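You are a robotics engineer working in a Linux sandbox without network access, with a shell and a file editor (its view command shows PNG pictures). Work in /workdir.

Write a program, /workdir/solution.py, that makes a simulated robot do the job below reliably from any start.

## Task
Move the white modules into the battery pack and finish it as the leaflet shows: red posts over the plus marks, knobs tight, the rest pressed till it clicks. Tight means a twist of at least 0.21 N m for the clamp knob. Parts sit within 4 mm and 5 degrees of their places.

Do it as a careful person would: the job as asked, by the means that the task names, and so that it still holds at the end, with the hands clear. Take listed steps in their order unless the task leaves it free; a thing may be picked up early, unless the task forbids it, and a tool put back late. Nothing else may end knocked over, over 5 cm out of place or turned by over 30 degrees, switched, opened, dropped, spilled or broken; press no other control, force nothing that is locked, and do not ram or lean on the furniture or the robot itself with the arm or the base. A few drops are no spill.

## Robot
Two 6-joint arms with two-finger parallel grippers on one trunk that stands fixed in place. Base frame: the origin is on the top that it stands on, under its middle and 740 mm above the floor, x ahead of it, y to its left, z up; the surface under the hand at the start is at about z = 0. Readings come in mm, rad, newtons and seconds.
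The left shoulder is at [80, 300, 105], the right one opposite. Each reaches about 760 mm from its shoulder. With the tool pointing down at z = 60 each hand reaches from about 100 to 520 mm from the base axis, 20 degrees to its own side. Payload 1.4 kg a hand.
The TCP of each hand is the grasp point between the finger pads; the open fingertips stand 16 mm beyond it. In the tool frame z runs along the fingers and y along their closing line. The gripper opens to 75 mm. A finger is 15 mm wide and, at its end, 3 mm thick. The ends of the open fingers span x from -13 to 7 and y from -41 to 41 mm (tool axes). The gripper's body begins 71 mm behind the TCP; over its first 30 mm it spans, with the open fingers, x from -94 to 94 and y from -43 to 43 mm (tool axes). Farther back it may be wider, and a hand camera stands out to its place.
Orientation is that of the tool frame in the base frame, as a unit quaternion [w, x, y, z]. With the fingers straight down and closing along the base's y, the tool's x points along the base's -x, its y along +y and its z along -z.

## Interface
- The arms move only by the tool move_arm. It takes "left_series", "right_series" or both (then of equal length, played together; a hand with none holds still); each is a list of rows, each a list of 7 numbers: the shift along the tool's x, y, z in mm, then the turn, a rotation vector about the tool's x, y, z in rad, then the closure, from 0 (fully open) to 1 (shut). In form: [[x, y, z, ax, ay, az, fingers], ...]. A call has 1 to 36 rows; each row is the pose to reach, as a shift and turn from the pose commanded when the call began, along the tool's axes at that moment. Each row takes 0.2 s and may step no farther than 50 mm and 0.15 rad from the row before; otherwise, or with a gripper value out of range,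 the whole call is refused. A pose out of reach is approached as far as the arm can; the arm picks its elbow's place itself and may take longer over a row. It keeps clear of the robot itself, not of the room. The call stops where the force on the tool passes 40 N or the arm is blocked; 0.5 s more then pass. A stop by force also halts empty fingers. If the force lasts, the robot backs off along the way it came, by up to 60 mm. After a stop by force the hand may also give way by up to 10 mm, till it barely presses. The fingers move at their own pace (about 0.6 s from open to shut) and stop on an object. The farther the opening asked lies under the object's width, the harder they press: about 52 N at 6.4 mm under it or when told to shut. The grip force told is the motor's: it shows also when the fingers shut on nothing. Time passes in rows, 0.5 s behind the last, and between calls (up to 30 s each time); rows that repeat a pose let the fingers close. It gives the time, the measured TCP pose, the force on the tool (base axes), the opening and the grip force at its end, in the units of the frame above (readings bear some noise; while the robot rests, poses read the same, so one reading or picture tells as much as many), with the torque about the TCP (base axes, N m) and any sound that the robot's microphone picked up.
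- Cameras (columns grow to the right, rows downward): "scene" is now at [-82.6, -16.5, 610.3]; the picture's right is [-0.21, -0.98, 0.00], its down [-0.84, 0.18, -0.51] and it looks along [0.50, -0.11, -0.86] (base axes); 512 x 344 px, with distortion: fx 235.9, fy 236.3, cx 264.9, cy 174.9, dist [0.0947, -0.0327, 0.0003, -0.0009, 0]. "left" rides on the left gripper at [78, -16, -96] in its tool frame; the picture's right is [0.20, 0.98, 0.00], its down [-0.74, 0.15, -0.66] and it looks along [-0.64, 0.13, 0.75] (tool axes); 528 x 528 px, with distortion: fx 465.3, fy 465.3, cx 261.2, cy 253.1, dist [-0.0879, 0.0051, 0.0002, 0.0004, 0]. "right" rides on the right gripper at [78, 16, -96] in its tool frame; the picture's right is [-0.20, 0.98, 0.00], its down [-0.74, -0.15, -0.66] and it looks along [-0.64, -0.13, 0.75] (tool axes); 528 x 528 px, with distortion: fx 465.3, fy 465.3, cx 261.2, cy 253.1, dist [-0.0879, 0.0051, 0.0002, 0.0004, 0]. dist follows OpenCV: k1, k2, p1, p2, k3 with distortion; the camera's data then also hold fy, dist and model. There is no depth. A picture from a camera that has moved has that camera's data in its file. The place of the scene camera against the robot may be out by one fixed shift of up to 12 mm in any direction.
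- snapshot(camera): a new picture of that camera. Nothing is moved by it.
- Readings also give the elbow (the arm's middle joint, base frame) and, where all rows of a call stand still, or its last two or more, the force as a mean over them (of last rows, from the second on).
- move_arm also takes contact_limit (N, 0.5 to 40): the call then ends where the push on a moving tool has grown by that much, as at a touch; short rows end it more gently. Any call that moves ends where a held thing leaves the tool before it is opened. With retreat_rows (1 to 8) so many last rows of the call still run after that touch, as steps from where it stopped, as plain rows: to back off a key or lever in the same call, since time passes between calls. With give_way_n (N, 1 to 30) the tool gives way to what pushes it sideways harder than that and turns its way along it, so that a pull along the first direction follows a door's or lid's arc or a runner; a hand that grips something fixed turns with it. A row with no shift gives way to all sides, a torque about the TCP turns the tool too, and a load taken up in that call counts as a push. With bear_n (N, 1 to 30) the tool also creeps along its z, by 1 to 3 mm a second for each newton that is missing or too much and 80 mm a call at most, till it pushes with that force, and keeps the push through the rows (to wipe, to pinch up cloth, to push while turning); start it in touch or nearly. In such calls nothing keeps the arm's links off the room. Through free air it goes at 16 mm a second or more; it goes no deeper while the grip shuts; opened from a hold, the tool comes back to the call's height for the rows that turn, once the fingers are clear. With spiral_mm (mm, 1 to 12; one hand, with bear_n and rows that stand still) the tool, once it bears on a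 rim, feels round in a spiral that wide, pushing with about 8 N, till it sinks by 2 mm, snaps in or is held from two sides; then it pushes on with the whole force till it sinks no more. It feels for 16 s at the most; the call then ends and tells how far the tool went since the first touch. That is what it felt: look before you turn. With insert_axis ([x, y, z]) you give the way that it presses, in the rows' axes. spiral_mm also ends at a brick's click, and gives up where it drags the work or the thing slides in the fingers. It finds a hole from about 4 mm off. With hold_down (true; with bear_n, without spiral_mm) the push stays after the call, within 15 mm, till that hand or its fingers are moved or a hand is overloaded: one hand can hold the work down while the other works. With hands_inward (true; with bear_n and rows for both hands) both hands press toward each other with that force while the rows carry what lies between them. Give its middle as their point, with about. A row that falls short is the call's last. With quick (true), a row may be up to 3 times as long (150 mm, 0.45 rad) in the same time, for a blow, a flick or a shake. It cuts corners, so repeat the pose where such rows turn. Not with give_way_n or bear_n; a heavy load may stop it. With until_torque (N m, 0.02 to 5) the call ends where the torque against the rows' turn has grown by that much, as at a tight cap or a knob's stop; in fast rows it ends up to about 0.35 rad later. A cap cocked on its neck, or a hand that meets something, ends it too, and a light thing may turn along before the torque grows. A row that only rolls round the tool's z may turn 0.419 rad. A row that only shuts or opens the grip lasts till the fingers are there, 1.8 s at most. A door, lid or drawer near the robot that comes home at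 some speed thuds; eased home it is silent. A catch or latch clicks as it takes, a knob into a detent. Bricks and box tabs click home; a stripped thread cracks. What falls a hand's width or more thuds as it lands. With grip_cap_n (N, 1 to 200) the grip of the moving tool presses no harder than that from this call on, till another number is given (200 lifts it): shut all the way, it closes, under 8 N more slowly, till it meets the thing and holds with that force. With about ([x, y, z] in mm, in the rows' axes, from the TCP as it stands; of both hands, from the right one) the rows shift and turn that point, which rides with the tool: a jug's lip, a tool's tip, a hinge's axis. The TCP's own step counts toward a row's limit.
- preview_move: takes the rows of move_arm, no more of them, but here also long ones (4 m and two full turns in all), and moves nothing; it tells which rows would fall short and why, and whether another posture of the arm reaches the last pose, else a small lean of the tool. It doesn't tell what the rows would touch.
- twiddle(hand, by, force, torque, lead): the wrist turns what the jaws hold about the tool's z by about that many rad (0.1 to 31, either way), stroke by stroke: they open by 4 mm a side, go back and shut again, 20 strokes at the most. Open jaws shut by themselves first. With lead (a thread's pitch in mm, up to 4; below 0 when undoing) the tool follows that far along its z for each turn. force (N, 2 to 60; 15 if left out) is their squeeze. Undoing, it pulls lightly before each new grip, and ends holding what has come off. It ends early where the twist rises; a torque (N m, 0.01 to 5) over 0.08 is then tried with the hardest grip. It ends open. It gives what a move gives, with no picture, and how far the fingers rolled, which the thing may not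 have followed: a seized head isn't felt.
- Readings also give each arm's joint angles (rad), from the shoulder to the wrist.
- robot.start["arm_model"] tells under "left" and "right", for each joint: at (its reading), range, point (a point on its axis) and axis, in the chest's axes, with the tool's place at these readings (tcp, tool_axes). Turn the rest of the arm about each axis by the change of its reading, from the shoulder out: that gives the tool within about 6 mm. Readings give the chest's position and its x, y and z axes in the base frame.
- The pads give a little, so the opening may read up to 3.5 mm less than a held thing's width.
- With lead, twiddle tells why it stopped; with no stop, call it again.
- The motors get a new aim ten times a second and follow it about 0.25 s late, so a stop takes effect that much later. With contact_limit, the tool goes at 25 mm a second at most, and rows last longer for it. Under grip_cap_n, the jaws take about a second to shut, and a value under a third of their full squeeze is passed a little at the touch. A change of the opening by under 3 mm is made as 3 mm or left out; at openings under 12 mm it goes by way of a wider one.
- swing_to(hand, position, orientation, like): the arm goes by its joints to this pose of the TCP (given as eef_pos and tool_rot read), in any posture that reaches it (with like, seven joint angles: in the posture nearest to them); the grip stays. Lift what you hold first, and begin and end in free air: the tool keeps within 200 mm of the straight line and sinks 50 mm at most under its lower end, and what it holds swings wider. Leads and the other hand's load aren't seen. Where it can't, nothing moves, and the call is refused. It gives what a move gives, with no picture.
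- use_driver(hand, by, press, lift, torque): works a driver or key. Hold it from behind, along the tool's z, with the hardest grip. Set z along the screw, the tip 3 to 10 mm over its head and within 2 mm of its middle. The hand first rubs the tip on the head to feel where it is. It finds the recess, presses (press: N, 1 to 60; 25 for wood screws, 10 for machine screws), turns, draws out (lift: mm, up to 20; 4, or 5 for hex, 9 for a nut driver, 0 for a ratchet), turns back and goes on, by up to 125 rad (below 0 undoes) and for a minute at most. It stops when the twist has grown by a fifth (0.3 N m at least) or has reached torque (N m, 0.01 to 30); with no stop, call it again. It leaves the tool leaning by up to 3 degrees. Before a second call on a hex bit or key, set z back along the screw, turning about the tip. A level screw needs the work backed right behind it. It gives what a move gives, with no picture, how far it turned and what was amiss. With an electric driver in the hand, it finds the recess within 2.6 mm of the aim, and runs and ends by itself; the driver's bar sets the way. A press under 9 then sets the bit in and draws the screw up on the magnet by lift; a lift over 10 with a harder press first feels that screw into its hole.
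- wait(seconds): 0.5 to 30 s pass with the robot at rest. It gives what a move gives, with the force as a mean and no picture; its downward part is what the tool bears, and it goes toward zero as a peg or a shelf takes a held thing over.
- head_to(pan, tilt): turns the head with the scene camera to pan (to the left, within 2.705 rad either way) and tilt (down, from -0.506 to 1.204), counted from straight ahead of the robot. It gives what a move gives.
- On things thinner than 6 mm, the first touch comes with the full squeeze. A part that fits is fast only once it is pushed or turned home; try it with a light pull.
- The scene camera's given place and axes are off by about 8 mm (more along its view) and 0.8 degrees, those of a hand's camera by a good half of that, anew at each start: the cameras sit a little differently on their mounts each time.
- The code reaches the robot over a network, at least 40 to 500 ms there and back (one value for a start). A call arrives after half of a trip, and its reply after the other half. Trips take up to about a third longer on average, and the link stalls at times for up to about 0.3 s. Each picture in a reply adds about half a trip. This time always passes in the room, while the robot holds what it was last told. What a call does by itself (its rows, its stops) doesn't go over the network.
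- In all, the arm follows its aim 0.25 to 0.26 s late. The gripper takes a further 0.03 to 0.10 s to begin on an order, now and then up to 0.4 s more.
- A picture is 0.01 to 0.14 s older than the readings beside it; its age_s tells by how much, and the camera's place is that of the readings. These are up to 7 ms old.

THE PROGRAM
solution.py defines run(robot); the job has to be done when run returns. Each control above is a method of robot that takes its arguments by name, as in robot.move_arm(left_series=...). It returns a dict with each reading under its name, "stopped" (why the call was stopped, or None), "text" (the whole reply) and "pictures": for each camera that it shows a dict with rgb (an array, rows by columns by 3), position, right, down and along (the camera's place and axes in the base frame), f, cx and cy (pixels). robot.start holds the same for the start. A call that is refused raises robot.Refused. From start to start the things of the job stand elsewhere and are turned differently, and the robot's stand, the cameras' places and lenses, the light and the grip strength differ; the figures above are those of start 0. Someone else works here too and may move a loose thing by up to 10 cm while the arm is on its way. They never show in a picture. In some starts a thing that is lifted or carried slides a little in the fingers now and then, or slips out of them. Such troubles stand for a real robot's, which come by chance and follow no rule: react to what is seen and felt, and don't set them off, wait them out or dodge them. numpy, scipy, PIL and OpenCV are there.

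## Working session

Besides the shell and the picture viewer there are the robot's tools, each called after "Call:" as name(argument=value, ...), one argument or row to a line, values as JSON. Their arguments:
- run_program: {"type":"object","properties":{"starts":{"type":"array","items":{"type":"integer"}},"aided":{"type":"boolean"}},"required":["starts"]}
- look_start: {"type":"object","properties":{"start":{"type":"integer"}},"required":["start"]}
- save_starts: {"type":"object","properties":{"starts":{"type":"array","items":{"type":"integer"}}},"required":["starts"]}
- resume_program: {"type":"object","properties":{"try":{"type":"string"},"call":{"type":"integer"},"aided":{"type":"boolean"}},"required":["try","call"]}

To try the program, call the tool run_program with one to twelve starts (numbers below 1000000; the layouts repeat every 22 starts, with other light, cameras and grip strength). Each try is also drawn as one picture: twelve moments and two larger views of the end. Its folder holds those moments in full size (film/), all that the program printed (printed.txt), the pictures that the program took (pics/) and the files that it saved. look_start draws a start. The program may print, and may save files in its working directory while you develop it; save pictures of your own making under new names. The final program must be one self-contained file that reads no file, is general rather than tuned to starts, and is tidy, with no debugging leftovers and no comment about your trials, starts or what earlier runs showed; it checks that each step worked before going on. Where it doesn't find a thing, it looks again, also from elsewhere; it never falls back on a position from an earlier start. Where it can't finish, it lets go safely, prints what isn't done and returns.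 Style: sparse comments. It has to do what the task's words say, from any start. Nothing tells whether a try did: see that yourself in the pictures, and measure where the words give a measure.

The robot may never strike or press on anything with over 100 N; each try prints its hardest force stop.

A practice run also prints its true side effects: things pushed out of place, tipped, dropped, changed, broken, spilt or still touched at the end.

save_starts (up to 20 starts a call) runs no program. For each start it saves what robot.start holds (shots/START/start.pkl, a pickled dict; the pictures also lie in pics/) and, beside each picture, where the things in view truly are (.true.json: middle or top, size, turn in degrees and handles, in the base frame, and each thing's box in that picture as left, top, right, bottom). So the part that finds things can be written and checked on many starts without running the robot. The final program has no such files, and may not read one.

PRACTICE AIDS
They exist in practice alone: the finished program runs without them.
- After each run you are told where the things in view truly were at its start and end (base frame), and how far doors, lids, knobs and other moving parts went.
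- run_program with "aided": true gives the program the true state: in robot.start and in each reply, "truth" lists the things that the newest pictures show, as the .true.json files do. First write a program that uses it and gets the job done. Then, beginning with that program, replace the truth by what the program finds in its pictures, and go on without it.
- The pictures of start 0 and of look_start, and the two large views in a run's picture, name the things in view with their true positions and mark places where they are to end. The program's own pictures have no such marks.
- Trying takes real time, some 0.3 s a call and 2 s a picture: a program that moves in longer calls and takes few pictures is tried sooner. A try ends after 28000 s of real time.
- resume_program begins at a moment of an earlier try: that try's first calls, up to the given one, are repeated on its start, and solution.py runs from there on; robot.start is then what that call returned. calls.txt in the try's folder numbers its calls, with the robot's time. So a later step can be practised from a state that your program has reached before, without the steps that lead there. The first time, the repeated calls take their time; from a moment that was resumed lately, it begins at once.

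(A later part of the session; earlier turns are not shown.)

```bash
cd /workdir && cat sim.py; cat ed.py; cat rp.py; cat src/f_find.py
```

```text
import sys
ARGS=sys.argv[1:];sys.argv=['x']
exec(open('show.py').read())
def first_ck(d): return min((p for p in glob.glob(d+'/ck_*.pkl') if "end" not in p and not p.endswith("ck_0.pkl")),key=lambda p:int(p.split('_')[-1][:-4]))
HOOK=lambda *a:None
def simulate(job,verbose=False):
    W=job.world;out=[]
    for h in HANDS: W.arms[h].q=PARKED*(SIDE[h],1,1,1,1,1)
    job.steps=leaflet_steps()
    for seats in job.steps:
        kind=seats[0].kind;line=[]
        while True:
            free=[s for s in seats if not s.thing]
            loose=[t for t in W.all(kind) if t.loose]
            if not free or not loose: break
            routes=[(job.route(t,free),t) for t in loose];ok=[(r,t) for r,t in routes if r]
            if not ok and len(line)<8 and (dr:=job.planner.drag(loose[0])):
                line.append('drag%d/%d'%(angle_between(dr[1].T,dr[1].entry)/DEG,np.linalg.norm(dr[2])));loose[0].T=shifted(loose[0].T,dr[2]);continue
            if not ok:
                for _,t in routes:
                    HOOK(job,t,free)
                    line.append('NONE(%d,%d,%d)'%(*t.T[:2,3],yaw_of(t.T)/DEG));s=free.pop();s.thing=t;t.T=job.seat_pose(s);t.loose=False
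                break
            r,t=min(ok,key=lambda o:o[0][0]);txt='%.0f'%r[0]
            for leg in range(6):
                if r is None: txt+='LOST';r=(0,0,0,Stop(lambda:job.seat_pose(free[0]),seat=free[0]))
                else: txt+=('' if r[2] in kind.grasps else '*')+r[1][0].upper()+('%d'%(math.acos(-(t.T@r[2].T)[2,2])/DEG) if verbose else '')
                t.T=r[3].pose()
                if r[3].seat: r[3].seat.thing=t;t.loose=False;break
                txt+='s' if r[3].base else '(%d,%d)'%tuple(t.T[:2,3]) if verbose else 'u' if r[3].cost else 't'
                r=job.route(t,free)
            else: txt+='LOOP';free[0].thing=t;t.T=job.seat_pose(free[0]);t.loose=False
            line.append(txt)
        out.append(kind.name.split()[-1][:4]+' '+' '.join(line))
    return ' | '.join(out)
DIRS=sorted(glob.glob('runs/026_*'))+['runs/025_start3','runs/025_start6','runs/025_start10']
if __name__=='__main__' and ARGS:
    part=ARGS[0]
    for k,d in enumerate(DIRS):
        if (part in '01' and k%2==int(part)) or d.split('start')[-1] in ARGS and len(part)>0 and part not in '01':
            job=load(first_ck(d),Dummy());t0=time.time()
            print(d.split('start')[-1],'missing',[k.name for k in job.eyes.missing()],simulate(job,'v' in ARGS),'%.0fs'%(time.time()-t0),flush=True)
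import glob
class F:
    def __init__(s,key): s.p=glob.glob('/workdir/src/%s*.py'%key)[0];s.s=open(s.p).read()
    def rep(s,a,b,n=1):
        assert s.s.count(a)>=1,('missing',a)
        assert n==0 or s.s.count(a)==n,('count',s.s.count(a),a)
        s.s=s.s.replace(a,b);return s.save()
    def between(s,a,b,new):
        i=s.s.index(a);j=s.s.index(b,i) if b else len(s.s);s.s=s.s[:i]+new+s.s[j:];return s.save()
    def save(s): open(s.p,'w').write(s.s);return s
# rp.py RUN ck upto [calls to draw]: replays logged replies through the present code
import sys,os
exec(open('devw.py').read())
class Done(BaseException): pass
class Replay:
    class Refused(Exception): pass
    def __init__(s,d,n,upto):
        s.d=d;s.calls=pickle.load(open(d+'/log.pkl','rb'))[1];s.upto=upto
        s.start={'pictures':{h:loadpic(d+'/pics/000_%s.png'%h) for h in HANDS}} if os.path.exists(d+'/pics/000_left.png') else None
        C=[l.split() for l in open(d+'/calls.txt') if l.split()[0].isdigit()]
        s.base=int(C[-1][0])-len(s.calls);s.n=n
        P=sorted(glob.glob(d+'/pics/*.png'),key=lambda p:int(os.path.basename(p).split('_')[0]))
        S=[s.base+i+1 for i,c in enumerate(s.calls) if c[0]=='snapshot'];s.pics=dict(zip(S,P[-len(S):]))
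    def __getattr__(s,name):
        if name.startswith('__'): raise AttributeError(name)
        def f(**kw):
            s.hook(s.n)
            if s.n>=s.upto: raise Done()
            c=s.calls[s.n-s.base];s.n+=1
            if c[0]!=name: print('DIVERGED at',s.n,c[0],name);raise Done()
            r=dict(c[2])
            if name=='snapshot': r['pictures']={c[1]['camera']:loadpic(s.pics[s.n])};s.last=(s.n,c[1]['camera'])
            return r
        return f
def replay(run,ck,upto,draw=(),each=None,scale=1.2):
    d='runs/'+run;R=Replay(d,ck,upto);R.last=(0,None);job=load(d+'/ck_%d.pkl'%ck,R);ims=[]
    take=job.eyes.view_of
    def view_of(eye,p): R.view=take(eye,p);return R.view
    job.eyes.view_of=view_of
    def hook(n):
        if each: each(n,job,R)
        if R.last[0]==n and n in draw:
            im=overlay(job.world,R.last[1],R.view,scale);cv2.putText(im,str(n),(3,14),0,0.5,(0,255,255),1);ims.append(im)
    R.hook=hook
    globals()['dbg']=lambda *a:print(R.n,*a)
    try: job.work()
    except Done: pass
    if ims: tile(ims,min(len(ims),2 if scale>1 else 3))
    return job
if sys.argv[0]=='rp.py':
    def each(n,job,R):
        c=R.calls[n-R.base-1];hand=next((h for h in HANDS if h+'_series' in c[1]),None)
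        if hand: T=job.world.tool(hand);print(n,hand,len(c[1][hand+'_series']),'tool',T[:3,3],'z',T[:3,2]*10,'F',c[2][hand+'_contact_force'],'gap',c[2][hand+'_finger_gap'],'q',job.world.arms[hand].q/DEG)
        else: print(n,c[0])
    job=replay(sys.argv[1],int(sys.argv[2]),int(sys.argv[3]),[int(a) for a in sys.argv[4:]],each)


# Finding things in a picture by their colours.

def rests_period(kind, rest):
    return kind.period if abs(rest[2, 2]) > 0.9 else 2 * math.pi


class Finder:
    def __init__(self, world, ground, eye, view):
        self.ground, self.eye, self.view = ground, eye, view
        self.lifts = {FRAME: (14, 0) if world.all(REST) else (14,), SPACER: (6, 0)}
        self.cell = 1 if eye == "scene" else 3
        columns, rows = np.meshgrid(np.arange(0, view.w, self.cell), np.arange(0, view.h, self.cell))
        self.uv = np.stack([columns, rows], -1).astype(np.float32)
        self.rays = view.rays(self.uv).reshape(-1, 3)
        self.camera = world.camera(eye)[0]
        self.near = np.zeros(columns.shape, np.float32)
        self.known = np.full(columns.shape, -1)
        self.cover(world.scene(eye))

    def cover(self, scene):
        near, colour, which = (v.reshape(self.near.shape) for v in cast(self.rays, self.camera, scene))
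        hit = (which >= 0) & (near > self.near)
        self.near[hit], self.known[hit] = near[hit], colour[hit]

    def seeds(self, kind, most):
        """Middles of the patches of a kind's colour that nothing known accounts for."""
        view, level = self.view, apply(kind.rests[0], kind.anchor)[2]
        ground = view.on_level(self.camera, self.uv, level)
        depth = (ground - self.camera[:3, 3]) @ self.camera[:3, 2]
        usable = self.ground.holds(ground) & (depth < (1200 if self.eye == "scene" else 620))
        taken = cv2.dilate((self.known >= 0).astype(np.uint8), np.ones((3, 3), np.uint8)) > 0
        like = (view.like(kind.colour) * view.valid)[::self.cell, ::self.cell] * usable * ~taken
        patch = min(kind.shape.radius * 0.35, 40) if kind not in (CHASSIS, MODULE) else 12
        size = patch * view.f[0] / np.median(depth[usable]) / self.cell if usable.any() else 1
        around = cv2.GaussianBlur(view.like(kind.colour)[::self.cell, ::self.cell].copy(), (0, 0), 3 * max(size, 1))
        like = cv2.GaussianBlur(like, (0, 0), max(size, 1)) - around * (kind.shape.radius < 60)
        reach = 2 * int(max(size, 1.5)) + 1
        rows, columns = np.nonzero((like >= cv2.dilate(like, np.ones((reach, reach), np.uint8))) & (like > 0.1))
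        order = np.argsort(-like[rows, columns])[:most]
        return ground[rows[order], columns[order]]

    def match(self, kind, poses, slide):
        """The best of these poses, each shifted in the picture by up to slide (mm): its score and the pose."""
        view, camera, shape = self.view, self.camera, kind.shape
        into = inv(camera)
        middle = apply(into @ poses[0], shape.middle)
        corners = np.vstack([apply(into @ T, shape.hull) for T in poses])
        if corners[:, 2].min() < 40:
            return -1.0, poses[0]
        uv = view.project(corners)
        step = max(shape.radius * view.f[0] / middle[2] / (30 if shape.radius > 100 else 17), 0.7)
        pad = int(slide * view.f[0] / middle[2] / step) + 1
        low, count = uv.min(0) - (3 + pad) * step, np.minimum(np.ptp(uv, axis=0) / step, 150).astype(int) + 7 + 2 * pad
        grid = low + step * np.stack(np.meshgrid(np.arange(count[0]), np.arange(count[1])), -1)
        hidden = lookup(self.near, grid / self.cell)
        shown = lookup(view.valid, grid) * (hidden < 1 / (middle[2] + 0.2 * shape.radius))
        table = lookup(view.like("table"), grid)
        inside = {c: shown * ((lookup(view.like(c), grid) if c != ANY else 0.7 - 0.7 * table) * 1.3 - 0.3 - 0.7 * table)
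                  for c in np.unique(shape.colours)}
        main = np.bincount(shape.colours, [np.prod(np.sort(np.ptp(s.corners, axis=0))[1:]) for s in shape.solids]).argmax()
        around = shown * (hidden == 0) * (table - (lookup(view.like(main), grid) if main != ANY else 0))
        inner = grid[pad:-pad, pad:-pad]
        rays, best = view.rays(inner).reshape(-1, 3), (-1.0, poses[0])
        for T in poses:
            M = inv(T) @ camera
            near, solid = (v.reshape(inner.shape[:2]) for v in shape.cast(M[:3, 3], rays @ M[:3, :3].T))
            body = near > 0
            ring = (cv2.dilate(body.astype(np.uint8), np.ones((5, 5), np.uint8)) > 0) & ~body
            total, weights = 0.0, 1e-6
            for evidence, mask in [(around, ring)] + [(inside[c], body & (shape.colours[solid] == c)) for c in inside]:
                if mask.any():
                    weight = math.sqrt(mask.sum())
                    total = total + cv2.matchTemplate(evidence.astype(np.float32), mask.astype(np.float32), cv2.TM_CCORR) / weight
                    weights += weight
            if body.any() and total.max() / weights > best[0]:
                shift = (np.array(np.unravel_index(total.argmax(), total.shape))[::-1] - pad) * step
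                centre = apply(T, shape.middle)
                there = view.on_level(camera, view.project(apply(into, centre)) + shift, centre[2])
                best = (float(total.max() / weights), shifted(T, there - centre))
        return best

    def guess(self, kind, seed, rest):
        period = rests_period(kind, rest)
        stride = min(0.3, 14 / kind.shape.radius)
        yaws = np.linspace(0, period, math.ceil(period / stride), endpoint=False)
        anchor, eye = apply(rest, kind.anchor), self.camera[:3, 3]
        seed = eye + (seed - eye) * (anchor[2] - eye[2]) / (seed[2] - eye[2])
        poses = [flat(*seed[:2], yaw) @ pose((-anchor[0], -anchor[1], 0)) @ rest for yaw in yaws]
        score, T = self.match(kind, poses, 20 if kind in (CHASSIS, MODULE) else 0.7 * kind.shape.radius)
        if score > 0.1:
            centre = pose(apply(T, kind.shape.middle) * (1, 1, 0))
            turns = np.linspace(-1, 1, 7) * min(stride, period / 2) if period > 0.1 else [0]
            score, T = self.match(kind, [centre @ flat(0, 0, a) @ inv(centre) @ T for a in turns], 0.12 * kind.shape.radius)
        return score, T

    def leaflet(self):
        """The leaflet's pose by its lower edge: paper behind it, table before it and beside its ends."""
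        def strip(x0, x1, y0, y1):
            return np.array([(x, y, 0) for x in np.linspace(x0, x1, 9) for y in (y0, y1)])

        view, into = self.view, inv(self.camera)
        taken = cv2.dilate((self.known >= 0).astype(np.float32), np.ones((3, 3), np.uint8))
        paper, table = view.like("paper") * view.valid * (1 - taken), np.maximum(view.like("table") * view.valid, 0.7 * taken)
        parts = ((paper, strip(-200, 200, 5, 14)), (table, strip(-200, 200, -14, -7)), (table, strip(224, 250, -4, 12)),
                 (table, strip(-250, -224, -4, 12)), (paper, strip(170, 200, 5, 14)), (paper, strip(-200, -170, 5, 14)),
                 (1 - table, strip(-190, 190, 50, 110)))
        places = np.stack(np.meshgrid(np.arange(330, 740, 4), np.arange(-520, 521, 8), 0), -1).reshape(-1, 1, 3)
        best = (0.0, None)
        for yaw in np.arange(-0.5, 0.51, 0.04) - math.pi / 2:
            score, left = np.ones(len(places)), np.arange(len(places))
            for evidence, points in parts:
                uv = view.project(apply(into, places[left] + points @ rz(yaw).T))
                score[left] *= 0.15 + 0.85 * lookup(evidence, uv).mean(1)
                left = left[score[left] > max(best[0], 0.02)]
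            if len(left):
                k = left[score[left].argmax()]
                best = (float(score[k]), flat(*places[k, 0, :2], yaw))
        return best

    def guesses(self, kind, least, fallen):
        if kind is LEAFLET:
            found = [self.leaflet()] if self.eye == "scene" else []
        else:
            rests = [shifted(rest, (0, 0, lift)) for rest in kind.rests for lift in self.lifts.get(kind, (0,))]
            found = [self.guess(kind, seed, rest) for seed in self.seeds(kind, 6 + kind.count) for rest in rests + kind.falls * fallen]
        return [guess for guess in found if guess[0] > least]


class Ground:
    """Where the table has been seen, in cells of 10 mm."""

    def __init__(self):
        self.points = np.stack(np.meshgrid(np.arange(-150, 851, 10.0), np.arange(-950, 951, 10.0), 0.0), -1)[:, :, 0]
        self.table = np.zeros(self.points.shape[:2], bool)
        self.bare, self.outline = self.table.copy(), self.table.astype(np.uint8)

    def under(self, scene):
        mask = np.zeros(self.table.shape, np.uint8)
        for shape, T in scene:
            for solid in shape.solids if shape is TRUNK else [shape]:
                cells = (apply(T, solid.corners) - self.points[0, 0])[:, :2] / 10
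                cv2.fillConvexPoly(mask, cv2.convexHull(np.round(cells).astype(np.int32)), 1)
        return mask

    def note(self, view, camera, scene):
        Q = apply(inv(camera), self.points)
        bare = (Q[..., 2] > 50) & (Q[..., 2] < 1200) & (lookup(view.like("table") * view.valid, view.project(Q)) > 0.6)
        self.bare |= bare
        self.table |= bare | (cv2.dilate(self.under(scene), np.ones((3, 3), np.uint8)) > 0)
        cells = cv2.findNonZero(cv2.morphologyEx(self.table.astype(np.uint8), cv2.MORPH_OPEN, np.ones((5, 5), np.uint8)))
        if cells is not None:
            cv2.fillConvexPoly(self.outline, cv2.convexHull(cells), 1)

    def holds(self, P):
        return lookup(cv2.erode(self.outline, np.ones((3, 3), np.uint8)), (P - self.points[0, 0])[..., :2] / 10) > 0

    def near(self, point, reach):
        return np.exp(-np.sum((self.points - point)[..., :2] ** 2, axis=-1) / reach ** 2)

    def room(self, obstacles):
        free = cv2.morphologyEx(self.table.astype(np.uint8), cv2.MORPH_CLOSE, np.ones((2, 2), np.uint8)) & ~self.under(obstacles)
        return 10 * cv2.distanceTransform(free, cv2.DIST_L2, 5)

    def unexplained(self, scene):
        """For each cell, how much table about it has neither been seen bare nor lies by something known."""
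        known = cv2.dilate(self.under(scene), np.ones((3, 3), np.uint8))
        open_cells = cv2.erode(self.outline, np.ones((5, 5), np.uint8)) & ~known & ~self.bare
        return cv2.GaussianBlur(open_cells.astype(np.float32), (0, 0), 3)


LARGE = (CHASSIS, FRAME, MODULE, FULL_RACK)
SEARCH_ORDER = ((CHASSIS,), (FRAME, MODULE, FULL_RACK), (LEAFLET,), (LINK, PLUG, MONITOR, KNOB), (STAND,), (SPACER, RED_CAP, BLACK_CAP))


class Eyes:
    def __init__(self, robot, world):
        self.robot, self.world, self.ground = robot, world, Ground()
        self.tables, self.leads = {eye: [] for eye in world.at}, []
        self.last_seen, self.lost, self.votes = {}, set(), 0.0

    def view_of(self, eye, picture):
        colour, share = table_colour(picture["rgb"])
        if share > 0.12:
            self.tables[eye].append(colour)
        view = View(picture, np.median(self.tables[eye], axis=0) if self.tables[eye] else colour)
        self.world.aim(eye, view)
        return view

    def take(self, eye):
        return self.view_of(eye, self.robot.snapshot(camera=eye)["pictures"][eye])

    def lose(self, thing, fallen=True):
        if thing in self.world.things:
            self.world.remove(thing)
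        self.last_seen[thing.kind] = thing.T[:3, 3]
        self.lost |= {thing.kind} if fallen else set()
        self.ground.bare &= self.ground.near(thing.T[:3, 3], 170) < 0.37

    def drop_guesses(self):
        """Forgets what rests on the head's camera as it was before the hands' cameras corrected it."""
        self.leads, self.ground.bare[:] = [], False
        for leaflet in self.world.all(LEAFLET):
            self.world.remove(leaflet)

    def lacks(self, kind):
        if kind in (FULL_RACK, SPACER) and bool(self.world.all(RACK)) != (kind is SPACER):
            return False
        return len(self.world.all(kind)) < kind.count

    def missing(self):
        return [kind for group in SEARCH_ORDER for kind in group if self.lacks(kind)]

    def shown(self, eye, view, thing):
        """The share of a thing that should show in a picture, and how much of that shows bare table instead."""
        camera, T = self.world.camera(eye)[0], self.world.where(thing)
        Q = apply(inv(camera) @ T, thing.shape.hull)
        uv = view.project(Q)
        if Q[:, 2].max() < 30 or np.any(uv.max(0) < 0) or np.any(uv.min(0) > (view.w, view.h)):
            return 0.0, 0.0
        low, high = np.maximum(uv.min(0), -300), np.minimum(uv.max(0), 830)
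        uv = np.stack(np.meshgrid(*np.linspace(low, high, 22).T), -1).reshape(-1, 2)
        uv = uv[cast(view.rays(uv), camera, [(thing.shape, T)])[2] == 0]
        if not len(uv):
            return 0.0, 0.0
        free = (cast(view.rays(uv), camera, self.world.scene(eye))[2] == self.world.things.index(thing)) * lookup(view.valid, uv)
        return float(free.mean()), float(free @ lookup(view.like("table"), uv) / (free.sum() + 1))

    def in_range(self, eye, things, farthest):
        camera, order = self.world.camera(eye)[0], []
        for thing in things:
            x, y, z = apply(inv(camera) @ self.world.where(thing), thing.shape.middle)
            if z < farthest + thing.shape.radius and max(abs(x), abs(y)) < (1.15 if eye == "scene" else 0.6) * z + 1.3 * thing.shape.radius:
                order.append(thing)
        return sorted(order, key=lambda t: KINDS.index(t.kind))

    def track(self, eye, view, things, farthest=520):
        """Fits the things that are in range; gives those that fit."""
        return [t for t in self.in_range(eye, things, farthest) if self.world.fit(eye, view, t)]

    def look(self, eye, view=None):
        """Takes in a picture: known things are fitted, those that have gone are dropped, missing ones are sought."""
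        view, world = view or self.take(eye), self.world
        farthest = 520 if eye in HANDS else 1100
        known = [t for t in world.things if t.kind is not LEAFLET and not t.hand]
        fitted = self.track(eye, view, known, farthest)
        for thing in self.in_range(eye, known, farthest):
            if thing in fitted:
                thing.support = min(thing.support + (eye in HANDS), 3)
            elif thing.loose or thing.kind is STAND:
                share, bare = self.shown(eye, view, thing)
                thing.support -= eye in HANDS and share > 0.6
                if share > 0.5 and bare > 0.55:
                    self.lose(thing)
                elif thing.support < 0:
                    dbg('DISPROVED', thing, thing.T[:3, 3]) #dbg
                    self.lose(thing, fallen=False)
        self.ground.note(view, world.camera(eye)[0], [(t.shape, t.T) for t in world.things if not t.hand])
        fitted += self.discover(eye, view)
        for stand in world.all(STAND):
            if stand in fitted and eye in HANDS:
                self.orient(eye, view, stand)
        return fitted

    def merit(self, eye, view, thing, T):
        """How well a thing's edges would fit a picture at that pose; nothing is taken in."""
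        state, P = self.world.state(), self.world.P.copy()
        thing.T = T
        merit = self.world.fit(eye, view, thing, spread(3, 3), 0.2) or 0.0
        self.world.set_state(state)
        self.world.P = P
        return merit

    def orient(self, eye, view, stand):
        """The stand's ends look much alike, so every close view has a vote on which is which."""
        turned = stand.T @ flat(0, 0, math.pi)
        self.votes += self.merit(eye, view, stand, stand.T) - self.merit(eye, view, stand, turned)
        dbg('stand votes %.2f' % self.votes) #dbg
        if self.votes < 0:
            stand.T, self.votes = turned, -self.votes

    def rating(self, eye, view, score, T, kind):
        """How likely a guess is: by its colours, from near by also by its edges, and less so if it has the part fallen over."""
        if eye in HANDS and score > 0.25 and kind.falls:
            thing = self.world.add(kind, T, LYING)
            score += 1.3 * self.merit(eye, view, thing, T)
            self.world.remove(thing)
        return score - 0.12 * kind.has_fallen(T)

    def discover(self, eye, view):
        finder, found = Finder(self.world, self.ground, eye, view) if self.missing() else None, []
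        for group in SEARCH_ORDER:
            guesses = [(*guess, kind) for kind in group if self.lacks(kind) for guess in finder.guesses(kind, 0.15, kind in self.lost)]
            for score, T, kind in sorted(guesses, key=lambda guess: -self.rating(eye, view, *guess)):
                if self.lacks(kind) and (kind is LEAFLET or self.is_vacant(kind, T)):
                    plain = score > 0.25 if eye in HANDS or kind is LEAFLET else score > 0.42 and kind in LARGE
                    if kind is STAND:
                        plain = plain and score > 0.5 and np.linalg.norm((T - finder.camera)[:3, 3]) < 420
                    new = self.confirm(eye, view, kind, T) if plain else []
                    if new:
                        finder.cover([(thing.shape, thing.T) for thing in new])
                    elif kind is not LEAFLET:
                        self.leads.append((kind, T, score))
                    found += new
        return found

    def is_vacant(self, kind, T, overlap=10.0, without=None):
        others = [(t.shape, t.T) for t in self.world.things if not t.hand and t.kind is not LEAFLET and t is not without]
        centre = apply(T, kind.shape.middle)[None]
        return all(gap_between(kind.shape, T, shape, at, 1) > -overlap and shape.distance(apply(inv(at), centre), 1) > 0
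                   for shape, at in others + [(TRUNK, np.eye(4))])

    def confirm(self, eye, view, kind, T):
        """Adds a thing where its edges bear the guess out, with what belongs to it."""
        world = self.world
        thing = world.add(kind, T, LYING if kind in (MONITOR, PLUG) or T[2, 2] < 0.9 else ON_TABLE)
        thing.fallen = kind.has_fallen(T)
        if kind is LEAFLET:
            return [thing]
        least = (0.5 if eye in HANDS else 0.35) + 0.03 * thing.fallen
        shows = self.shown(eye, view, thing)[0] > (0.4 if kind in LARGE else 0.6) + 0.15 * thing.fallen
        if not shows or not world.fit(eye, view, thing, spread(3, 3), least) or not self.is_vacant(kind, thing.T, 4.5, thing):
            world.remove(thing)
            return []
        like, tight = world.place(thing), spread((1, 1, 0.1), (0.2, 0.2, 0.7))
        if kind is FULL_RACK:
            spacers = [world.add(SPACER, thing.T @ slot, tight, like) for slot in SLOTS]
            rack = world.add(RACK, thing.T, tight, world.place(thing))
            world.remove(thing)
            return spacers + [rack]
        if kind is STAND:
            self.votes = 0.0
        if kind is FRAME and not world.all(REST):
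            return [thing, world.add(REST, shifted(thing.T, (0, 0, -14)), 3 * tight, like)]
        return [thing]
```

```bash
cd /workdir && sed -n 140,290p src/e_world.py; cat src/d_view.py
```

```text
    def mount(self, hand):
        return nudged(TOLD_MOUNT[hand], self.x[self.at[hand]][MOUNT])

    def camera(self, eye):
        if eye in HANDS:
            return self.riding(eye, self.mount(eye), slice(self.at[eye].stop - 6, self.at[eye].stop))
        J = np.zeros((6, len(self.P)))
        J[:, self.at[eye]] = np.eye(6)
        return nudged(self.head, self.x[self.at[eye]]), J

    def place(self, thing):
        if thing.hand:
            return self.riding(thing.hand, thing.T, thing.at)
        J = np.zeros((6, len(self.P)))
        J[:, thing.at] = np.eye(6)
        return thing.T, J

    def where(self, thing):
        return self.tool(thing.hand) @ thing.T if thing.hand else thing.T

    def robot_parts(self, eye=None):
        parts = [(TRUNK, np.eye(4))]
        for hand, arm in self.arms.items():
            parts.append((gripper_shape(round(arm.gap, 1)), self.tool(hand)))
            if hand != eye:
                parts += list(zip(LINKS, self.links(hand, arm.q)))
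        return parts

    def scene(self, eye):
        return [(thing.shape, self.where(thing)) for thing in self.things] + self.robot_parts(eye)

    def aim(self, eye, view):
        """Takes in where a camera stood for a picture."""
        if eye in HANDS:
            arm = self.arms[eye]
            arm.q = ik(eye, view.told @ inv(TOLD_MOUNT[eye]))[0]
            moved = 9.0 if arm.seen_at is None else np.abs(arm.q - arm.seen_at).max()
            keep, arm.seen_at = math.exp(-moved / 0.5 - 0.1 * (moved > 0.002)), arm.q
            at = slice(self.at[eye].start + SLACK.start, self.at[eye].start + SLACK.stop)
            self.x[at] *= keep
            self.P[at] *= keep
            self.P[:, at] *= keep
            self.loosen(at, ARM_SD[SLACK] * math.sqrt(1 - keep ** 2))
        else:
            if self.head is not None:
                self.loosen(self.at[eye], spread(8, 0.7) * angle_between(self.head, view.told))
            self.head = view.told

    def state(self):
        return self.x.copy(), [thing.T for thing in self.things]

    def set_state(self, state, change=None):
        self.x = state[0].copy() if change is None else state[0] + change[:len(self.x)]
        for thing, T in zip(self.things, state[1]):
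            thing.T = T if change is None else nudged(T, change[thing.at])

    def relative(self, eye, thing):
        """The pose of a thing (None: the eye's own gripper) in a camera's frame, and its derivatives."""
        C, JC = self.camera(eye)
        T, JT = self.place(thing) if thing else self.tool(eye, True)
        return C, inv(C) @ T, both_turned(C).T @ (JT - lever(T[:3, 3] - C[:3, 3]) @ JC)

    def sweep(self, view, edges, M, S):
        """The best change of pose M, of covariance S, by the colours beside the edges."""
        Q = apply(M, edges.points)
        values, vectors = np.linalg.eigh(S)
        L = vectors * np.sqrt(np.maximum(values, 0))
        moves = L[:3].T + np.cross(L[3:].T, (Q - M[:3, 3])[:, None])
        B = (moves[..., :2] - moves[..., 2:] * (Q[:, :2] / Q[:, 2:])[:, None]) * view.f / Q[:, None, 2:]
        values, vectors = np.linalg.eigh(np.einsum("nji,nki->jk", B, B) / len(B))
        pixels = np.sqrt(np.maximum(values, 1e-9))
        if pixels.max() < 1.8 or edges.telling.sum() < 6:
            return np.zeros(6), min(pixels.max(), 6.0)
        B = np.einsum("nji,jk->nik", B, vectors).astype(np.float32)
        guesses = self.rng.normal(size=(int(np.clip(20 * np.prod(np.maximum(1, pixels / 2.5)), 150, 5000)), 6)) * 1.3
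        guesses[0] = 0
        size = np.clip(0.12 * np.ptp(edges.uv, axis=0).min(), 1.5, 4.5)
        for gap, jitter in ((size, 3.0), (min(size, 3.0), 1.5), (min(size, 2.5), 0.0)):
            uv = edges.uv[:, None].astype(np.float32) + (B @ guesses.T.astype(np.float32)).transpose(0, 2, 1)
            best = guesses[np.argsort(0.004 * np.sum(guesses ** 2, axis=1) - edges.agreement(view, uv, gap))[:20]]
            guesses = np.vstack([best, np.repeat(best, 15, 0) + self.rng.normal(size=(300, 6)) * np.minimum(jitter / pixels, 0.5)])
        return L @ vectors @ best[0], 2.5

    def best_fit(self, eye, view, thing, doubts, arm):
        """Fits a thing under ever wider doubts, of which a wider one has to do clearly better; gives whether it fits."""
        state, P = self.state(), self.P
        best = (0.2, state, P)
        for level, doubt in enumerate(doubts):
            self.set_state(state)
            self.P = P.copy()
            self.loosen(thing.at, doubt, arm)
            merit = (self.fit(eye, view, thing, least=0.27, gate=45) or 0) - 0.11 * level
            best = max(best, (merit, self.state(), self.P), key=lambda option: option[0])
            if best[0] > 0.66 - 0.22 * level:
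                break
        self.set_state(best[1])
        self.P = best[2]
        self.last_merit = best[0] #dbg
        return best[2] is not P

    def fit(self, eye, view, thing, near=None, least=0.36, gate=30.0):
        """Fits a thing's edges in a picture; if the least share of them fits, takes the result in and gives its merit."""
        start, change = self.state(), np.zeros(len(self.P))
        index = self.things.index(thing) if thing else len(self.things) + 1 + (eye == "right") * (1 + len(LINKS))
        floor = np.diag((spread(0.12, 0.08) if eye in HANDS else spread(1.5, 0.8)) ** 2)
        C, M, H = self.relative(eye, thing)
        S = H @ self.P @ H.T + floor
        edges = Edges(view, C, self.scene(eye), index, step=5 if eye in HANDS else 2.5, most=220)
        if len(edges) < 8:
            return None
        searched = S
        if near is not None:
            N = both_turned(C).T @ np.diag(near ** -2.0) @ both_turned(C)
            searched = np.linalg.inv(np.linalg.inv(S) + N)
        offset, doubt = self.sweep(view, edges, M, searched)
        for sigma in (doubt, 1.2, 0.7) if doubt > 1.5 else (1.3, 0.7):
            pull = np.linalg.solve(S, offset)
            change = self.P @ H.T @ pull
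            self.set_state(start, change)
            C, M, H = self.relative(eye, thing)
            S, base = H @ self.P @ H.T + floor, H @ change
            edges = Edges(view, C, self.scene(eye), index, step=3.5 if eye in HANDS else 2, most=500)
            if len(edges) < 8:
                self.set_state(start)
                return None
            edges.search(view, math.ceil(2 * sigma + 1.5))
            offset = base + floor @ pull
            for wide in (1.5, 1, 1):
                moved = nudged(M, offset - base)
                Q, r, w = edges.errors(view, moved, wide * sigma)
                if thing is None:
                    w = w * (edges.points[:, 2] > -42) * edges.telling
                J = edges.jacobian(view, Q, moved[:3, 3])
                weighted = J.T * w * min(1, edges.length / 25) / (0.3 + 0.3 * sigma) ** 2
                A = weighted @ J
                offset = S @ np.linalg.solve(np.eye(6) + A @ S, A @ offset + weighted @ r)
        pull = np.linalg.solve(S, offset)
        faint = min(0.3, (0.4 * edges.telling.sum() + 4) / ((~edges.telling).sum() + 1))
        counted = np.where(edges.telling, 1.0, faint) * (True if thing else edges.points[:, 2] > -42)
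        share = float(counted @ w / (counted.sum() + 2))
        self.last_fit = dict(edges=edges, w=w, M=moved, surprise=float(pull @ offset), share=share) #dbg
        if share < least or pull @ offset > gate:
            self.set_state(start)
            return None
        PH = self.P @ H.T
        self.set_state(start, PH @ pull)
        self.P -= PH @ np.linalg.solve(np.eye(6) + A @ S, A) @ PH.T
        self.P = (self.P + self.P.T) / 2
        return share - 0.004 * pull @ offset


# Pictures, and the edges that a shape shows in them.

TABLE_RGB = np.array([94.0, 125.0, 155.0])


def lookup(img, uv):
    uv = np.asarray(uv, np.float32)
    grid = uv.reshape(-1, 2)
    pad = -len(grid) % 256
    grid = np.vstack([grid, np.zeros((pad + 256 * (not len(grid)), 2), np.float32)]).reshape(-1, 256, 2)
    out = cv2.remap(img, grid, None, cv2.INTER_LINEAR, borderMode=cv2.BORDER_REPLICATE)
    return out.reshape(-1, *img.shape[2:])[:uv.size // 2].reshape(*uv.shape[:-1], *img.shape[2:])


def table_colour(rgb):
    """The median colour of the blue top and the share of the picture that it fills."""
    c = rgb[::4, ::4].reshape(-1, 3).astype(float) + 10
    u, v = np.log(c[:, 0] / c[:, 1]), np.log(c[:, 2] / c[:, 1])
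    blue = (v - u > 0.3) & (u > -0.75) & (u < -0.08) & (v > 0.05) & (c[:, 1] > 55)
    return (np.median(c[blue], axis=0) - 10, blue.mean()) if blue.sum() > 50 else (TABLE_RGB, 0.0)


class View:
    def __init__(self, picture, table=None):
        rgb = np.ascontiguousarray(picture["rgb"], np.uint8)
        self.h, self.w = rgb.shape[:2]
        self.f = np.array([picture["f"], picture.get("fy", picture["f"])], float)
        self.c = np.array([picture["cx"], picture["cy"]], float)
        self.K = np.array([[self.f[0], 0, self.c[0]], [0, self.f[1], self.c[1]], [0, 0, 1]])
        dist = np.asarray(picture.get("dist", np.zeros(5)), float)
        mx, my = cv2.initUndistortRectifyMap(self.K, dist, None, self.K, (self.w, self.h), cv2.CV_32FC1)
        self.valid = ((mx > 1) & (my > 1) & (mx < self.w - 2) & (my < self.h - 2)).astype(np.float32)
        self.valid[[0, 1, -2, -1]] = self.valid[:, [0, 1, -2, -1]] = 0
        gain = (TABLE_RGB / (table_colour(rgb)[0] if table is None else table)).astype(np.float32)
        self.rgb = cv2.remap(rgb.astype(np.float32), mx, my, cv2.INTER_CUBIC, borderMode=cv2.BORDER_REPLICATE) * gain
        c = np.maximum(cv2.GaussianBlur(self.rgb, (0, 0), 0.6), 0) + 10
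        u, v = np.log(c[..., 0] / c[..., 1]), np.log(c[..., 2] / c[..., 1])
        burnt = cv2.remap(rgb.min(2), mx, my, cv2.INTER_LINEAR) > 235
        self.glare = 0.7 * (cv2.remap(rgb[..., :2].min(2), mx, my, cv2.INTER_LINEAR) > 225).astype(np.float32)
        self.hue, self.sat = np.degrees(np.arctan2(v, u)), np.where(burnt, 0, np.hypot(u, v))
        self.light = np.log(c.mean(2) / (TABLE_RGB.mean() + 10))
        axes = np.column_stack([picture["right"], picture["down"], picture["along"]])
        left, _, right = np.linalg.svd(axes)
        self.told = pose(picture["position"], left @ right)
        self.maps = {}

    def like(self, colour):
        """How well each pixel fits a colour, from 0 to 1."""
        colour = COLOUR_NAMES[colour] if not isinstance(colour, str) else colour
        if colour not in self.maps:
            hue, spread, s0, s1, l0, l1 = COLOURS[colour]
            s1 = s1 + 0.5 * np.clip(0.7 - np.exp(self.light), 0, 0.25) * (colour == "dark")
            off = np.maximum(np.abs((self.hue - hue + 180) % 360 - 180) - spread, 0) / 7
            pale = np.maximum(np.maximum(s0 - self.sat, self.sat - s1), 0) / (0.035 + 0.15 * s0)
            dim = np.maximum(np.maximum(math.log(l0 + 0.01) - self.light, self.light - math.log(l1)), 0) / 0.18
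            self.maps[colour] = np.exp(-0.5 * (off ** 2 + pale ** 2 + dim ** 2)).astype(np.float32)
        return self.maps[colour]

    def likes(self, colours, uv):
        out = np.ones(uv.shape[:-1], np.float32)
        for c in np.unique(colours):
            if c != ANY:
                out[colours == c] = lookup(np.maximum(self.like(c), self.glare) if c in METALS else self.like(c), uv[colours == c])
        return out

    def project(self, P):
        return P[..., :2] / np.maximum(P[..., 2:], 1.0) * self.f + self.c

    def rays(self, uv):
        uv = np.asarray(uv, float)
        return np.concatenate([(uv - self.c) / self.f, np.ones(uv.shape[:-1] + (1,))], -1)

    def on_level(self, camera, uv, z):
        d = self.rays(uv) @ camera[:3, :3].T
        return camera[:3, 3] + d * ((z - camera[2, 3]) / np.minimum(d[..., 2:], -0.02))


def cast(rays, camera, scene):
    """Inverse depth, colour and index of what rays (camera's frame) hit in scene, a list of (shape, pose)."""
    near = np.maximum(-(rays @ camera[2, :3]) / max(camera[2, 3], 1.0), 0)
    colour = np.where(near > 1 / 1100, TABLE, ANY)
    which = np.full(len(rays), -1)
    lengths = np.linalg.norm(rays, axis=1)
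    for k, (shape, T) in enumerate(scene):
        M = inv(T) @ camera
        to = (shape.middle - M[:3, 3]) @ M[:3, :3]
        gap = to @ to - shape.radius ** 2
        rows = np.flatnonzero(rays @ to > math.sqrt(gap) * lengths) if gap > 0 else np.arange(len(rays))
        if len(rows):
            w, solid = shape.cast(M[:3, 3], rays[rows] @ M[:3, :3].T)
            hit = w > near[rows]
            rows = rows[hit]
            near[rows], colour[rows], which[rows] = w[hit], shape.colours[solid[hit]], k
    return near, colour, which


class Edges:
    """Points on the edges that scene[index] shows, with their normals in the picture and the colours beside them."""

    def __init__(self, view, camera, scene, index, step=4.0, most=700, border=0):
        shape, T = scene[index]
        M = inv(camera) @ T
        front = shape.planes[:, :3] @ inv(M)[:3, 3] > shape.planes[:, 3]
        a, b, f1, f2, crease = shape.edges.T
        P = apply(M, shape.corners)
        ids = np.flatnonzero(((front[f1] != front[f2]) | (front[f1] & (crease > 0))) & (np.maximum(P[a, 2], P[b, 2]) > 30))
        A, B = P[a[ids]], P[b[ids]]
        za, zb = np.maximum(A[:, 2], 30), np.maximum(B[:, 2], 30)
        t0, t1 = (za - A[:, 2]) / (zb - A[:, 2] + 1e-9), 1 - (zb - B[:, 2]) / (za - B[:, 2] + 1e-9)
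        count = np.linalg.norm(view.project(A + t1[:, None] * (B - A)) - view.project(A + t0[:, None] * (B - A)), axis=1) / step
        count = np.where(count > 0.35, np.clip(np.round(count), 1, 400), 0).astype(int)
        k = np.repeat(np.arange(len(ids)), count)
        s = (np.arange(count.sum()) - (np.cumsum(count) - count)[k] + 0.5) / count[k]
        edge, t = ids[k], t0[k] + (t1 - t0)[k] * s * za[k] / (s * za[k] + (1 - s) * zb[k])
        along = P[b[edge]] - P[a[edge]]
        Q = P[a[edge]] + t[:, None] * along
        uv = view.project(Q)
        d = view.project(Q + 1e-3 * along) - uv
        normal = np.column_stack([-d[:, 1], d[:, 0]]) / (np.linalg.norm(d, axis=1, keepdims=True) + 1e-12)
        keep = (Q[:, 2] > 30) & (uv.min(1) > -border) & (uv[:, 0] < view.w + border) & (uv[:, 1] < view.h + border)
        keep = np.flatnonzero(keep if border else keep & (lookup(view.valid, uv) > 0.99))
        edge, t, Q, uv, normal = edge[keep], t[keep], Q[keep], uv[keep], normal[keep]

        reach = np.array([0, -0.7, 0.7, -2.2, 2.2])[:, None, None]
        near, colour, which = (v.reshape(5, -1) for v in cast(view.rays(uv + reach * normal).reshape(-1, 3), camera, scene))
        own = 1 / Q[:, 2]
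        kink = np.abs(near[1] + near[2] - 2 * own) * view.f[0] / (0.7 * own)
        keep = (near[0] < 1 / (Q[:, 2] - 0.3)) & ((which[1] == index) | (which[2] == index))
        keep &= (near[3:].max(0) < 1 / (Q[:, 2] - 4)) | np.all((which[3:] == index) | (near[3:] < own), axis=0)
        keep &= (colour[1] != colour[2]) | (kink > 0.5)
        keep &= (colour[3] != colour[4]) | (colour[1] == colour[2])
        keep &= (colour[1] == colour[3]) & (colour[2] == colour[4])
        keep = np.flatnonzero(keep)
        self.thinned = max(1.0, len(keep) / most)
        keep = keep[(np.arange(min(most, len(keep))) * self.thinned).astype(int)]
        self.edge, self.t, self.uv, self.normal = edge[keep], t[keep], uv[keep], normal[keep]
        self.points = apply(inv(M), Q[keep])
        self.left, self.right = colour[3, keep], colour[4, keep]
        self.telling = self.left != self.right
        self.length = step * self.thinned

    def __len__(self):
        return len(self.t)

    def search(self, view, reach, keep=3):
        """The likeliest places of each edge along its normal, and how well they fit."""
        s = np.arange(-reach - 3, reach + 3.1, 0.5)
        line = self.uv[:, None] + s[None, :, None] * self.normal[:, None]
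        aside = 1.2 * self.normal[:, None, ::-1] * (1, -1)
        rgb = (lookup(view.rgb, line) + lookup(view.rgb, line + aside) + lookup(view.rgb, line - aside)) / 3
        grad = np.linalg.norm(rgb[:, 7:-1 - 2] + rgb[:, 6:-2 - 2] - rgb[:, 4:-4 - 2] - rgb[:, 3:-5 - 2], axis=2) / 3
        line, s = line[:, 5:-5], s[6:-6]
        level = rgb[:, 6:-6].mean(2)
        before, here, after = grad[:, :-2], grad[:, 1:-1], grad[:, 2:]
        line = line[:, 1:-1]
        off = 2.5 * self.normal[:, None]
        score = (view.likes(self.left, line - off) + 0.02) * (view.likes(self.right, line + off) + 0.02)
        rising = np.sign(rgb[:, 8:-4].sum(2) - rgb[:, 4:-8].sum(2))
        score[rising * (SHADE[self.right] - SHADE[self.left])[:, None] == -2] = 0
        floor = (2.5 + 0.04 * level) ** 2
        score = score * here ** 2 / (here ** 2 + floor * np.where(self.telling, 4, 1)[:, None])
        score *= (here >= before) & (here > after) & (lookup(view.valid, line) > 0.99)
        place = s + 0.25 * np.clip((after - before) / np.maximum(2 * here - before - after, 1e-6), -1, 1)
        best = np.argsort(-score, axis=1)[:, :keep]
        self.found, self.score = np.take_along_axis(place, best, 1), np.take_along_axis(score, best, 1)
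        self.score[~self.telling] *= 0.5
        return self

    def errors(self, view, M, sigma):
        """The points in the camera's frame at pose M, how far each lies off its found edge, and its weight."""
        Q = apply(M, self.points)
        r = self.found - np.sum((view.project(Q) - self.uv) * self.normal, axis=1)[:, None]
        w = self.score * np.exp(-0.5 * (r / sigma) ** 2)
        total = w.sum(1)
        return Q, (w * r).sum(1) / (total + 1e-9), total / (total + 0.15)

    def jacobian(self, view, Q, about=0.0):
        """Derivatives of the errors by a shift and a turn of the points, in the camera's frame."""
        g = self.normal * view.f / Q[:, 2:]
        g = np.column_stack([g, -np.sum(g * Q[:, :2], axis=1) / Q[:, 2]])
        return np.hstack([g, np.cross(Q - about, g)])

    def agreement(self, view, uv, gap=2.5):
        """How well the colours beside the edges fit if these stand at uv (edges by guesses by 2), for each guess."""
        k = self.telling
        off = gap * self.normal[k][:, None]
        fit = view.likes(self.left[k], uv[k] - off) * view.likes(self.right[k], uv[k] + off)
        swapped = view.likes(self.left[k], uv[k] + off) * view.likes(self.right[k], uv[k] - off)
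        inside = lookup(view.valid, uv[k])
        return ((fit - 0.7 * swapped * fit) * inside).sum(0) / (0.5 * inside.sum(0) + 0.5 * k.sum() + 1e-6)
```

```bash
cd /workdir && for f in runs/0[23]*/dbg.txt; do n=$(grep -c "TROUBLE.*\(left the tool\|slipped\)" $f); if [ $n -gt 0 ]; then echo "== $f $(tail -1 $f | cut -d' ' -f1)"; grep -B3 -A4 "TROUBLE.*\(left the tool\|slipped\)" $f | grep "put\|pick\|TROUBLE" | cut -c1-130; fi; done; ls -d runs/03* | wc -l; ls runs
```

```text
== runs/029_start22/dbg.txt 1474
290 pick clamp frame right lean 16 gap 74 [ 479.5 -138.    13.6] 
299 TROUBLE the right arm was stopped: stopped in row 6 (right hand): the held thing left the tool; the commanded pose is now the 
303 pick clamp frame right lean 16 gap 74 [ 477.2 -138.2   13.9] 
703 put cell monitor [-75. -94.  12.] lean 1 [ 370.2 -220.    11.7]
705 TROUBLE the right arm was stopped: stopped in row 6 (right hand): the held thing left the tool; the commanded pose is now the 
== runs/029_start3/dbg.txt 790
617 put busbar link None lean 20 [120.  70.   0.]
619 TROUBLE the right arm was stopped: stopped in row 36 (right hand): the held thing left the tool; the commanded pose is now the
624 pick busbar link left lean 10 gap 40 [118.8  73.5  -0. ] 
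== runs/029_start36/dbg.txt 874
71 put module [-99.   0.  10.] lean 0 [356.5 381.7   9.6]
73 TROUBLE the left arm was stopped: stopped in row 7 (left hand): the held thing left the tool; the commanded pose is now the mea
76 pick module left lean 0 gap 70 [156.3 603.7  -0. ] 
290 put cooling spacer None lean 10 [170.  70.   0.]
292 TROUBLE the right arm was stopped: stopped in row 24 (right hand): the held thing left the tool; the commanded pose is now the
297 pick cooling spacer left lean 10 gap 33 [178.3  92.9  -0.1] 
== runs/032_start21/dbg.txt 811
702 pick service plug left lean 46 gap 75 [346.3 781.3  15.7] MAKESHIFT [ 0.  0. 20.] 24
714 TROUBLE stopped in row 7 (left hand): the held thing left the tool
718 pick service plug left lean 38 gap 49 [379.  803.1  13.2] 
== runs/034_start52/dbg.txt 824
119 pick module left lean 20 gap 74 [545.5 325.8   0. ] MAKESHIFT [ 0.  0. 43.] 8
132 TROUBLE stopped in row 7 (left hand): the held thing left the tool
136 pick module left lean 20 gap 70 [538.5 324.5  -0.1] 
146 put module [-33.   0.  10.] lean 20 [302.6 -14.2   9.8]
148 TROUBLE stopped in row 6 (left hand): the held thing left the tool
151 pick module left lean 30 gap 70 [549.7 319.   -0.1] 
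== runs/036_start93/dbg.txt 1307
577 put busbar link None lean 20 [  90. -110.    0.]
579 TROUBLE stopped in row 11 (right hand): the held thing left the tool
582 pick busbar link right lean 8 gap 32 [ 235.5 -249.4    9.8] MAKESHIFT [0. 2. 9.] 0
1044 put busbar link [-66.   43.   70.5] lean 20 [297.5  79.7  70.2]
1046 TROUBLE stopped in row 7 (left hand): the held thing left the tool
25
002_start1
003_start0
004_start0
005_start10
005_start17
005_start3
005_start5
006_start5
007_start0
008_start0
009_start0
010_start17
010_start5
011_start17
012_start17
013_start17
014_start17
015_start17
016_start17
017_start17
018_start17
019_start17
020_start17
021_start17
022_start17
023_start17
024_start17
025_start0
025_start10
025_start3
025_start6
026_start22
026_start23
026_start24
026_start26
026_start27
026_start30
026_start33
026_start34
026_start36
026_start38
026_start41
028_start27
028_start39
029_start22
029_start24
029_start3
029_start36
030_start0
031_start41
032_start20
032_start21
032_start44
032_start58
033_start58
034_start46
034_start47
034_start48
034_start51
034_start52
034_start53
035_start45
035_start57
035_start59
035_start62
035_start68
035_start80
036_start101
036_start103
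036_start89
036_start93
036_start94
036_start98
x027_start39
```

```bash
cd /workdir && export OMP_NUM_THREADS=1 OPENBLAS_NUM_THREADS=1; cat t51.py; cat > t72.py <<'E'
import cv2,numpy as np,glob
d='runs/036_start93/pics/'
ims=[]
for n,(x,y) in (('642_right',(200,270)),('667_left',(180,180)),('688_left',(200,270)),('707_left',(150,280)),('712_left',(150,280)),('692_left',(170,280))):
    im=cv2.imread(d+n+'.png')[::-1,::-1][y:y+230,x:x+230]
    ims.append(cv2.resize(im,None,fx=2.2,fy=2.2,interpolation=cv2.INTER_CUBIC))
cv2.imwrite('v/m.png',np.vstack([np.hstack(ims[:3]),np.hstack(ims[3:])]))
E
python t72.py; cat devw.py | head -60
```

```text
# t51.py RUN ck upto kind calls... : zoomed overlays round a thing, replaying with the run's own code unless NEW is set
import sys,os;B=sys.argv[1:];sys.argv=['x']
exec(open('rp.py').read())
run,ck,upto,kind=B[0],int(B[1]),int(B[2]),globals()[B[3]];draw=[int(a) for a in B[4:]];ims=[]
def each(n,job,R):
    if R.last[0]==n and n in draw:
        W=job.world;t=job.held or W.all(kind)[0];eye=R.last[1];v=R.view
        P=apply(inv(W.camera(eye)[0])@W.where(t),t.shape.middle-(0,0,8));s=5.5*P[2]/300*(45/ (t.shape.radius+8))
        im=overlay(W,eye,v,s);c=(np.array([v.w,v.h])-v.project(P))*s
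        im=cv2.getRectSubPix(im,(420,520),tuple(map(float,c)));cv2.putText(im,str(n),(3,14),0,0.5,(0,255,255),1);ims.append(im)
replay(run,ck,upto,(),each);tile(ims,3)
exec(open('fitgeo.py').read())
def world_from(r):
    W=World()
    for h in HANDS: W.arms[h].q=ik(h,reading(r,h))[0];W.arms[h].gap=r[h+'_finger_gap']
    return W
def overlay(W,eye,view,scale=2,extra=()):
    im=cv2.resize(np.clip(view.rgb,0,255).astype(np.uint8)[:,:,::-1].copy(),None,fx=scale,fy=scale,interpolation=cv2.INTER_CUBIC)
    C=W.camera(eye)[0];sc=W.scene(eye)
    for k,t in enumerate(W.things):
        E=Edges(view,C,sc,k,step=2.5 if eye=='scene' else 4,most=600)
        for p in E.uv: cv2.circle(im,(int((p[0]+0.5)*scale*16-8),int((p[1]+0.5)*scale*16-8)),10,(0,255,255),-1,cv2.LINE_AA,4)
    if eye in HANDS: im=im[::-1,::-1].copy()
    for t,txt in extra:
        p=view.project(apply(inv(C)@W.where(t),t.shape.middle))
        if eye in HANDS: p=np.array([view.w,view.h])-p
        cv2.putText(im,txt,(int(p[0]*scale)+8,int(p[1]*scale)-8),0,0.4,(0,255,0),1)
    return im
def tile(ims,cols,out='v/m.png'):
    ims=list(ims);H=max(i.shape[0] for i in ims);Wd=max(i.shape[1] for i in ims)
    ims=[cv2.copyMakeBorder(i,0,H-i.shape[0],0,Wd-i.shape[1],cv2.BORDER_CONSTANT) for i in ims]
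    while len(ims)%cols: ims.append(np.zeros_like(ims[0]))
    cv2.imwrite(out,np.vstack([np.hstack(ims[i:i+cols]) for i in range(0,len(ims),cols)]))
KN={'pack chassis':CHASSIS,'pack module':MODULE,'cooling spacer':SPACER,'clamp frame':FRAME,'clamp knob':KNOB,'busbar link':LINK}
def truth_pose(t):
    T=flat(*t['centre'][:2],t['yaw']*DEG,t['foot_top_z'][0])
    return T@pose((0,24,0)) if t['name']=='pack chassis' else T
def load_truth(s):
    out={}
    for c in ('scene','left','right'):
        d=json.load(open(f'shots/{s}/pics/000_{c}.true.json'))
        for t in d if isinstance(d,list) else d.get('things',d): out[tuple(t['centre'])]=t
    return list(out.values())
def add_truth(W,truth,sd=spread((0.4,0.4,0.1),(0.1,0.1,0.4))):
    for t in truth:
        if t['name'] in KN: W.add(KN[t['name']],truth_pose(t),sd)
```

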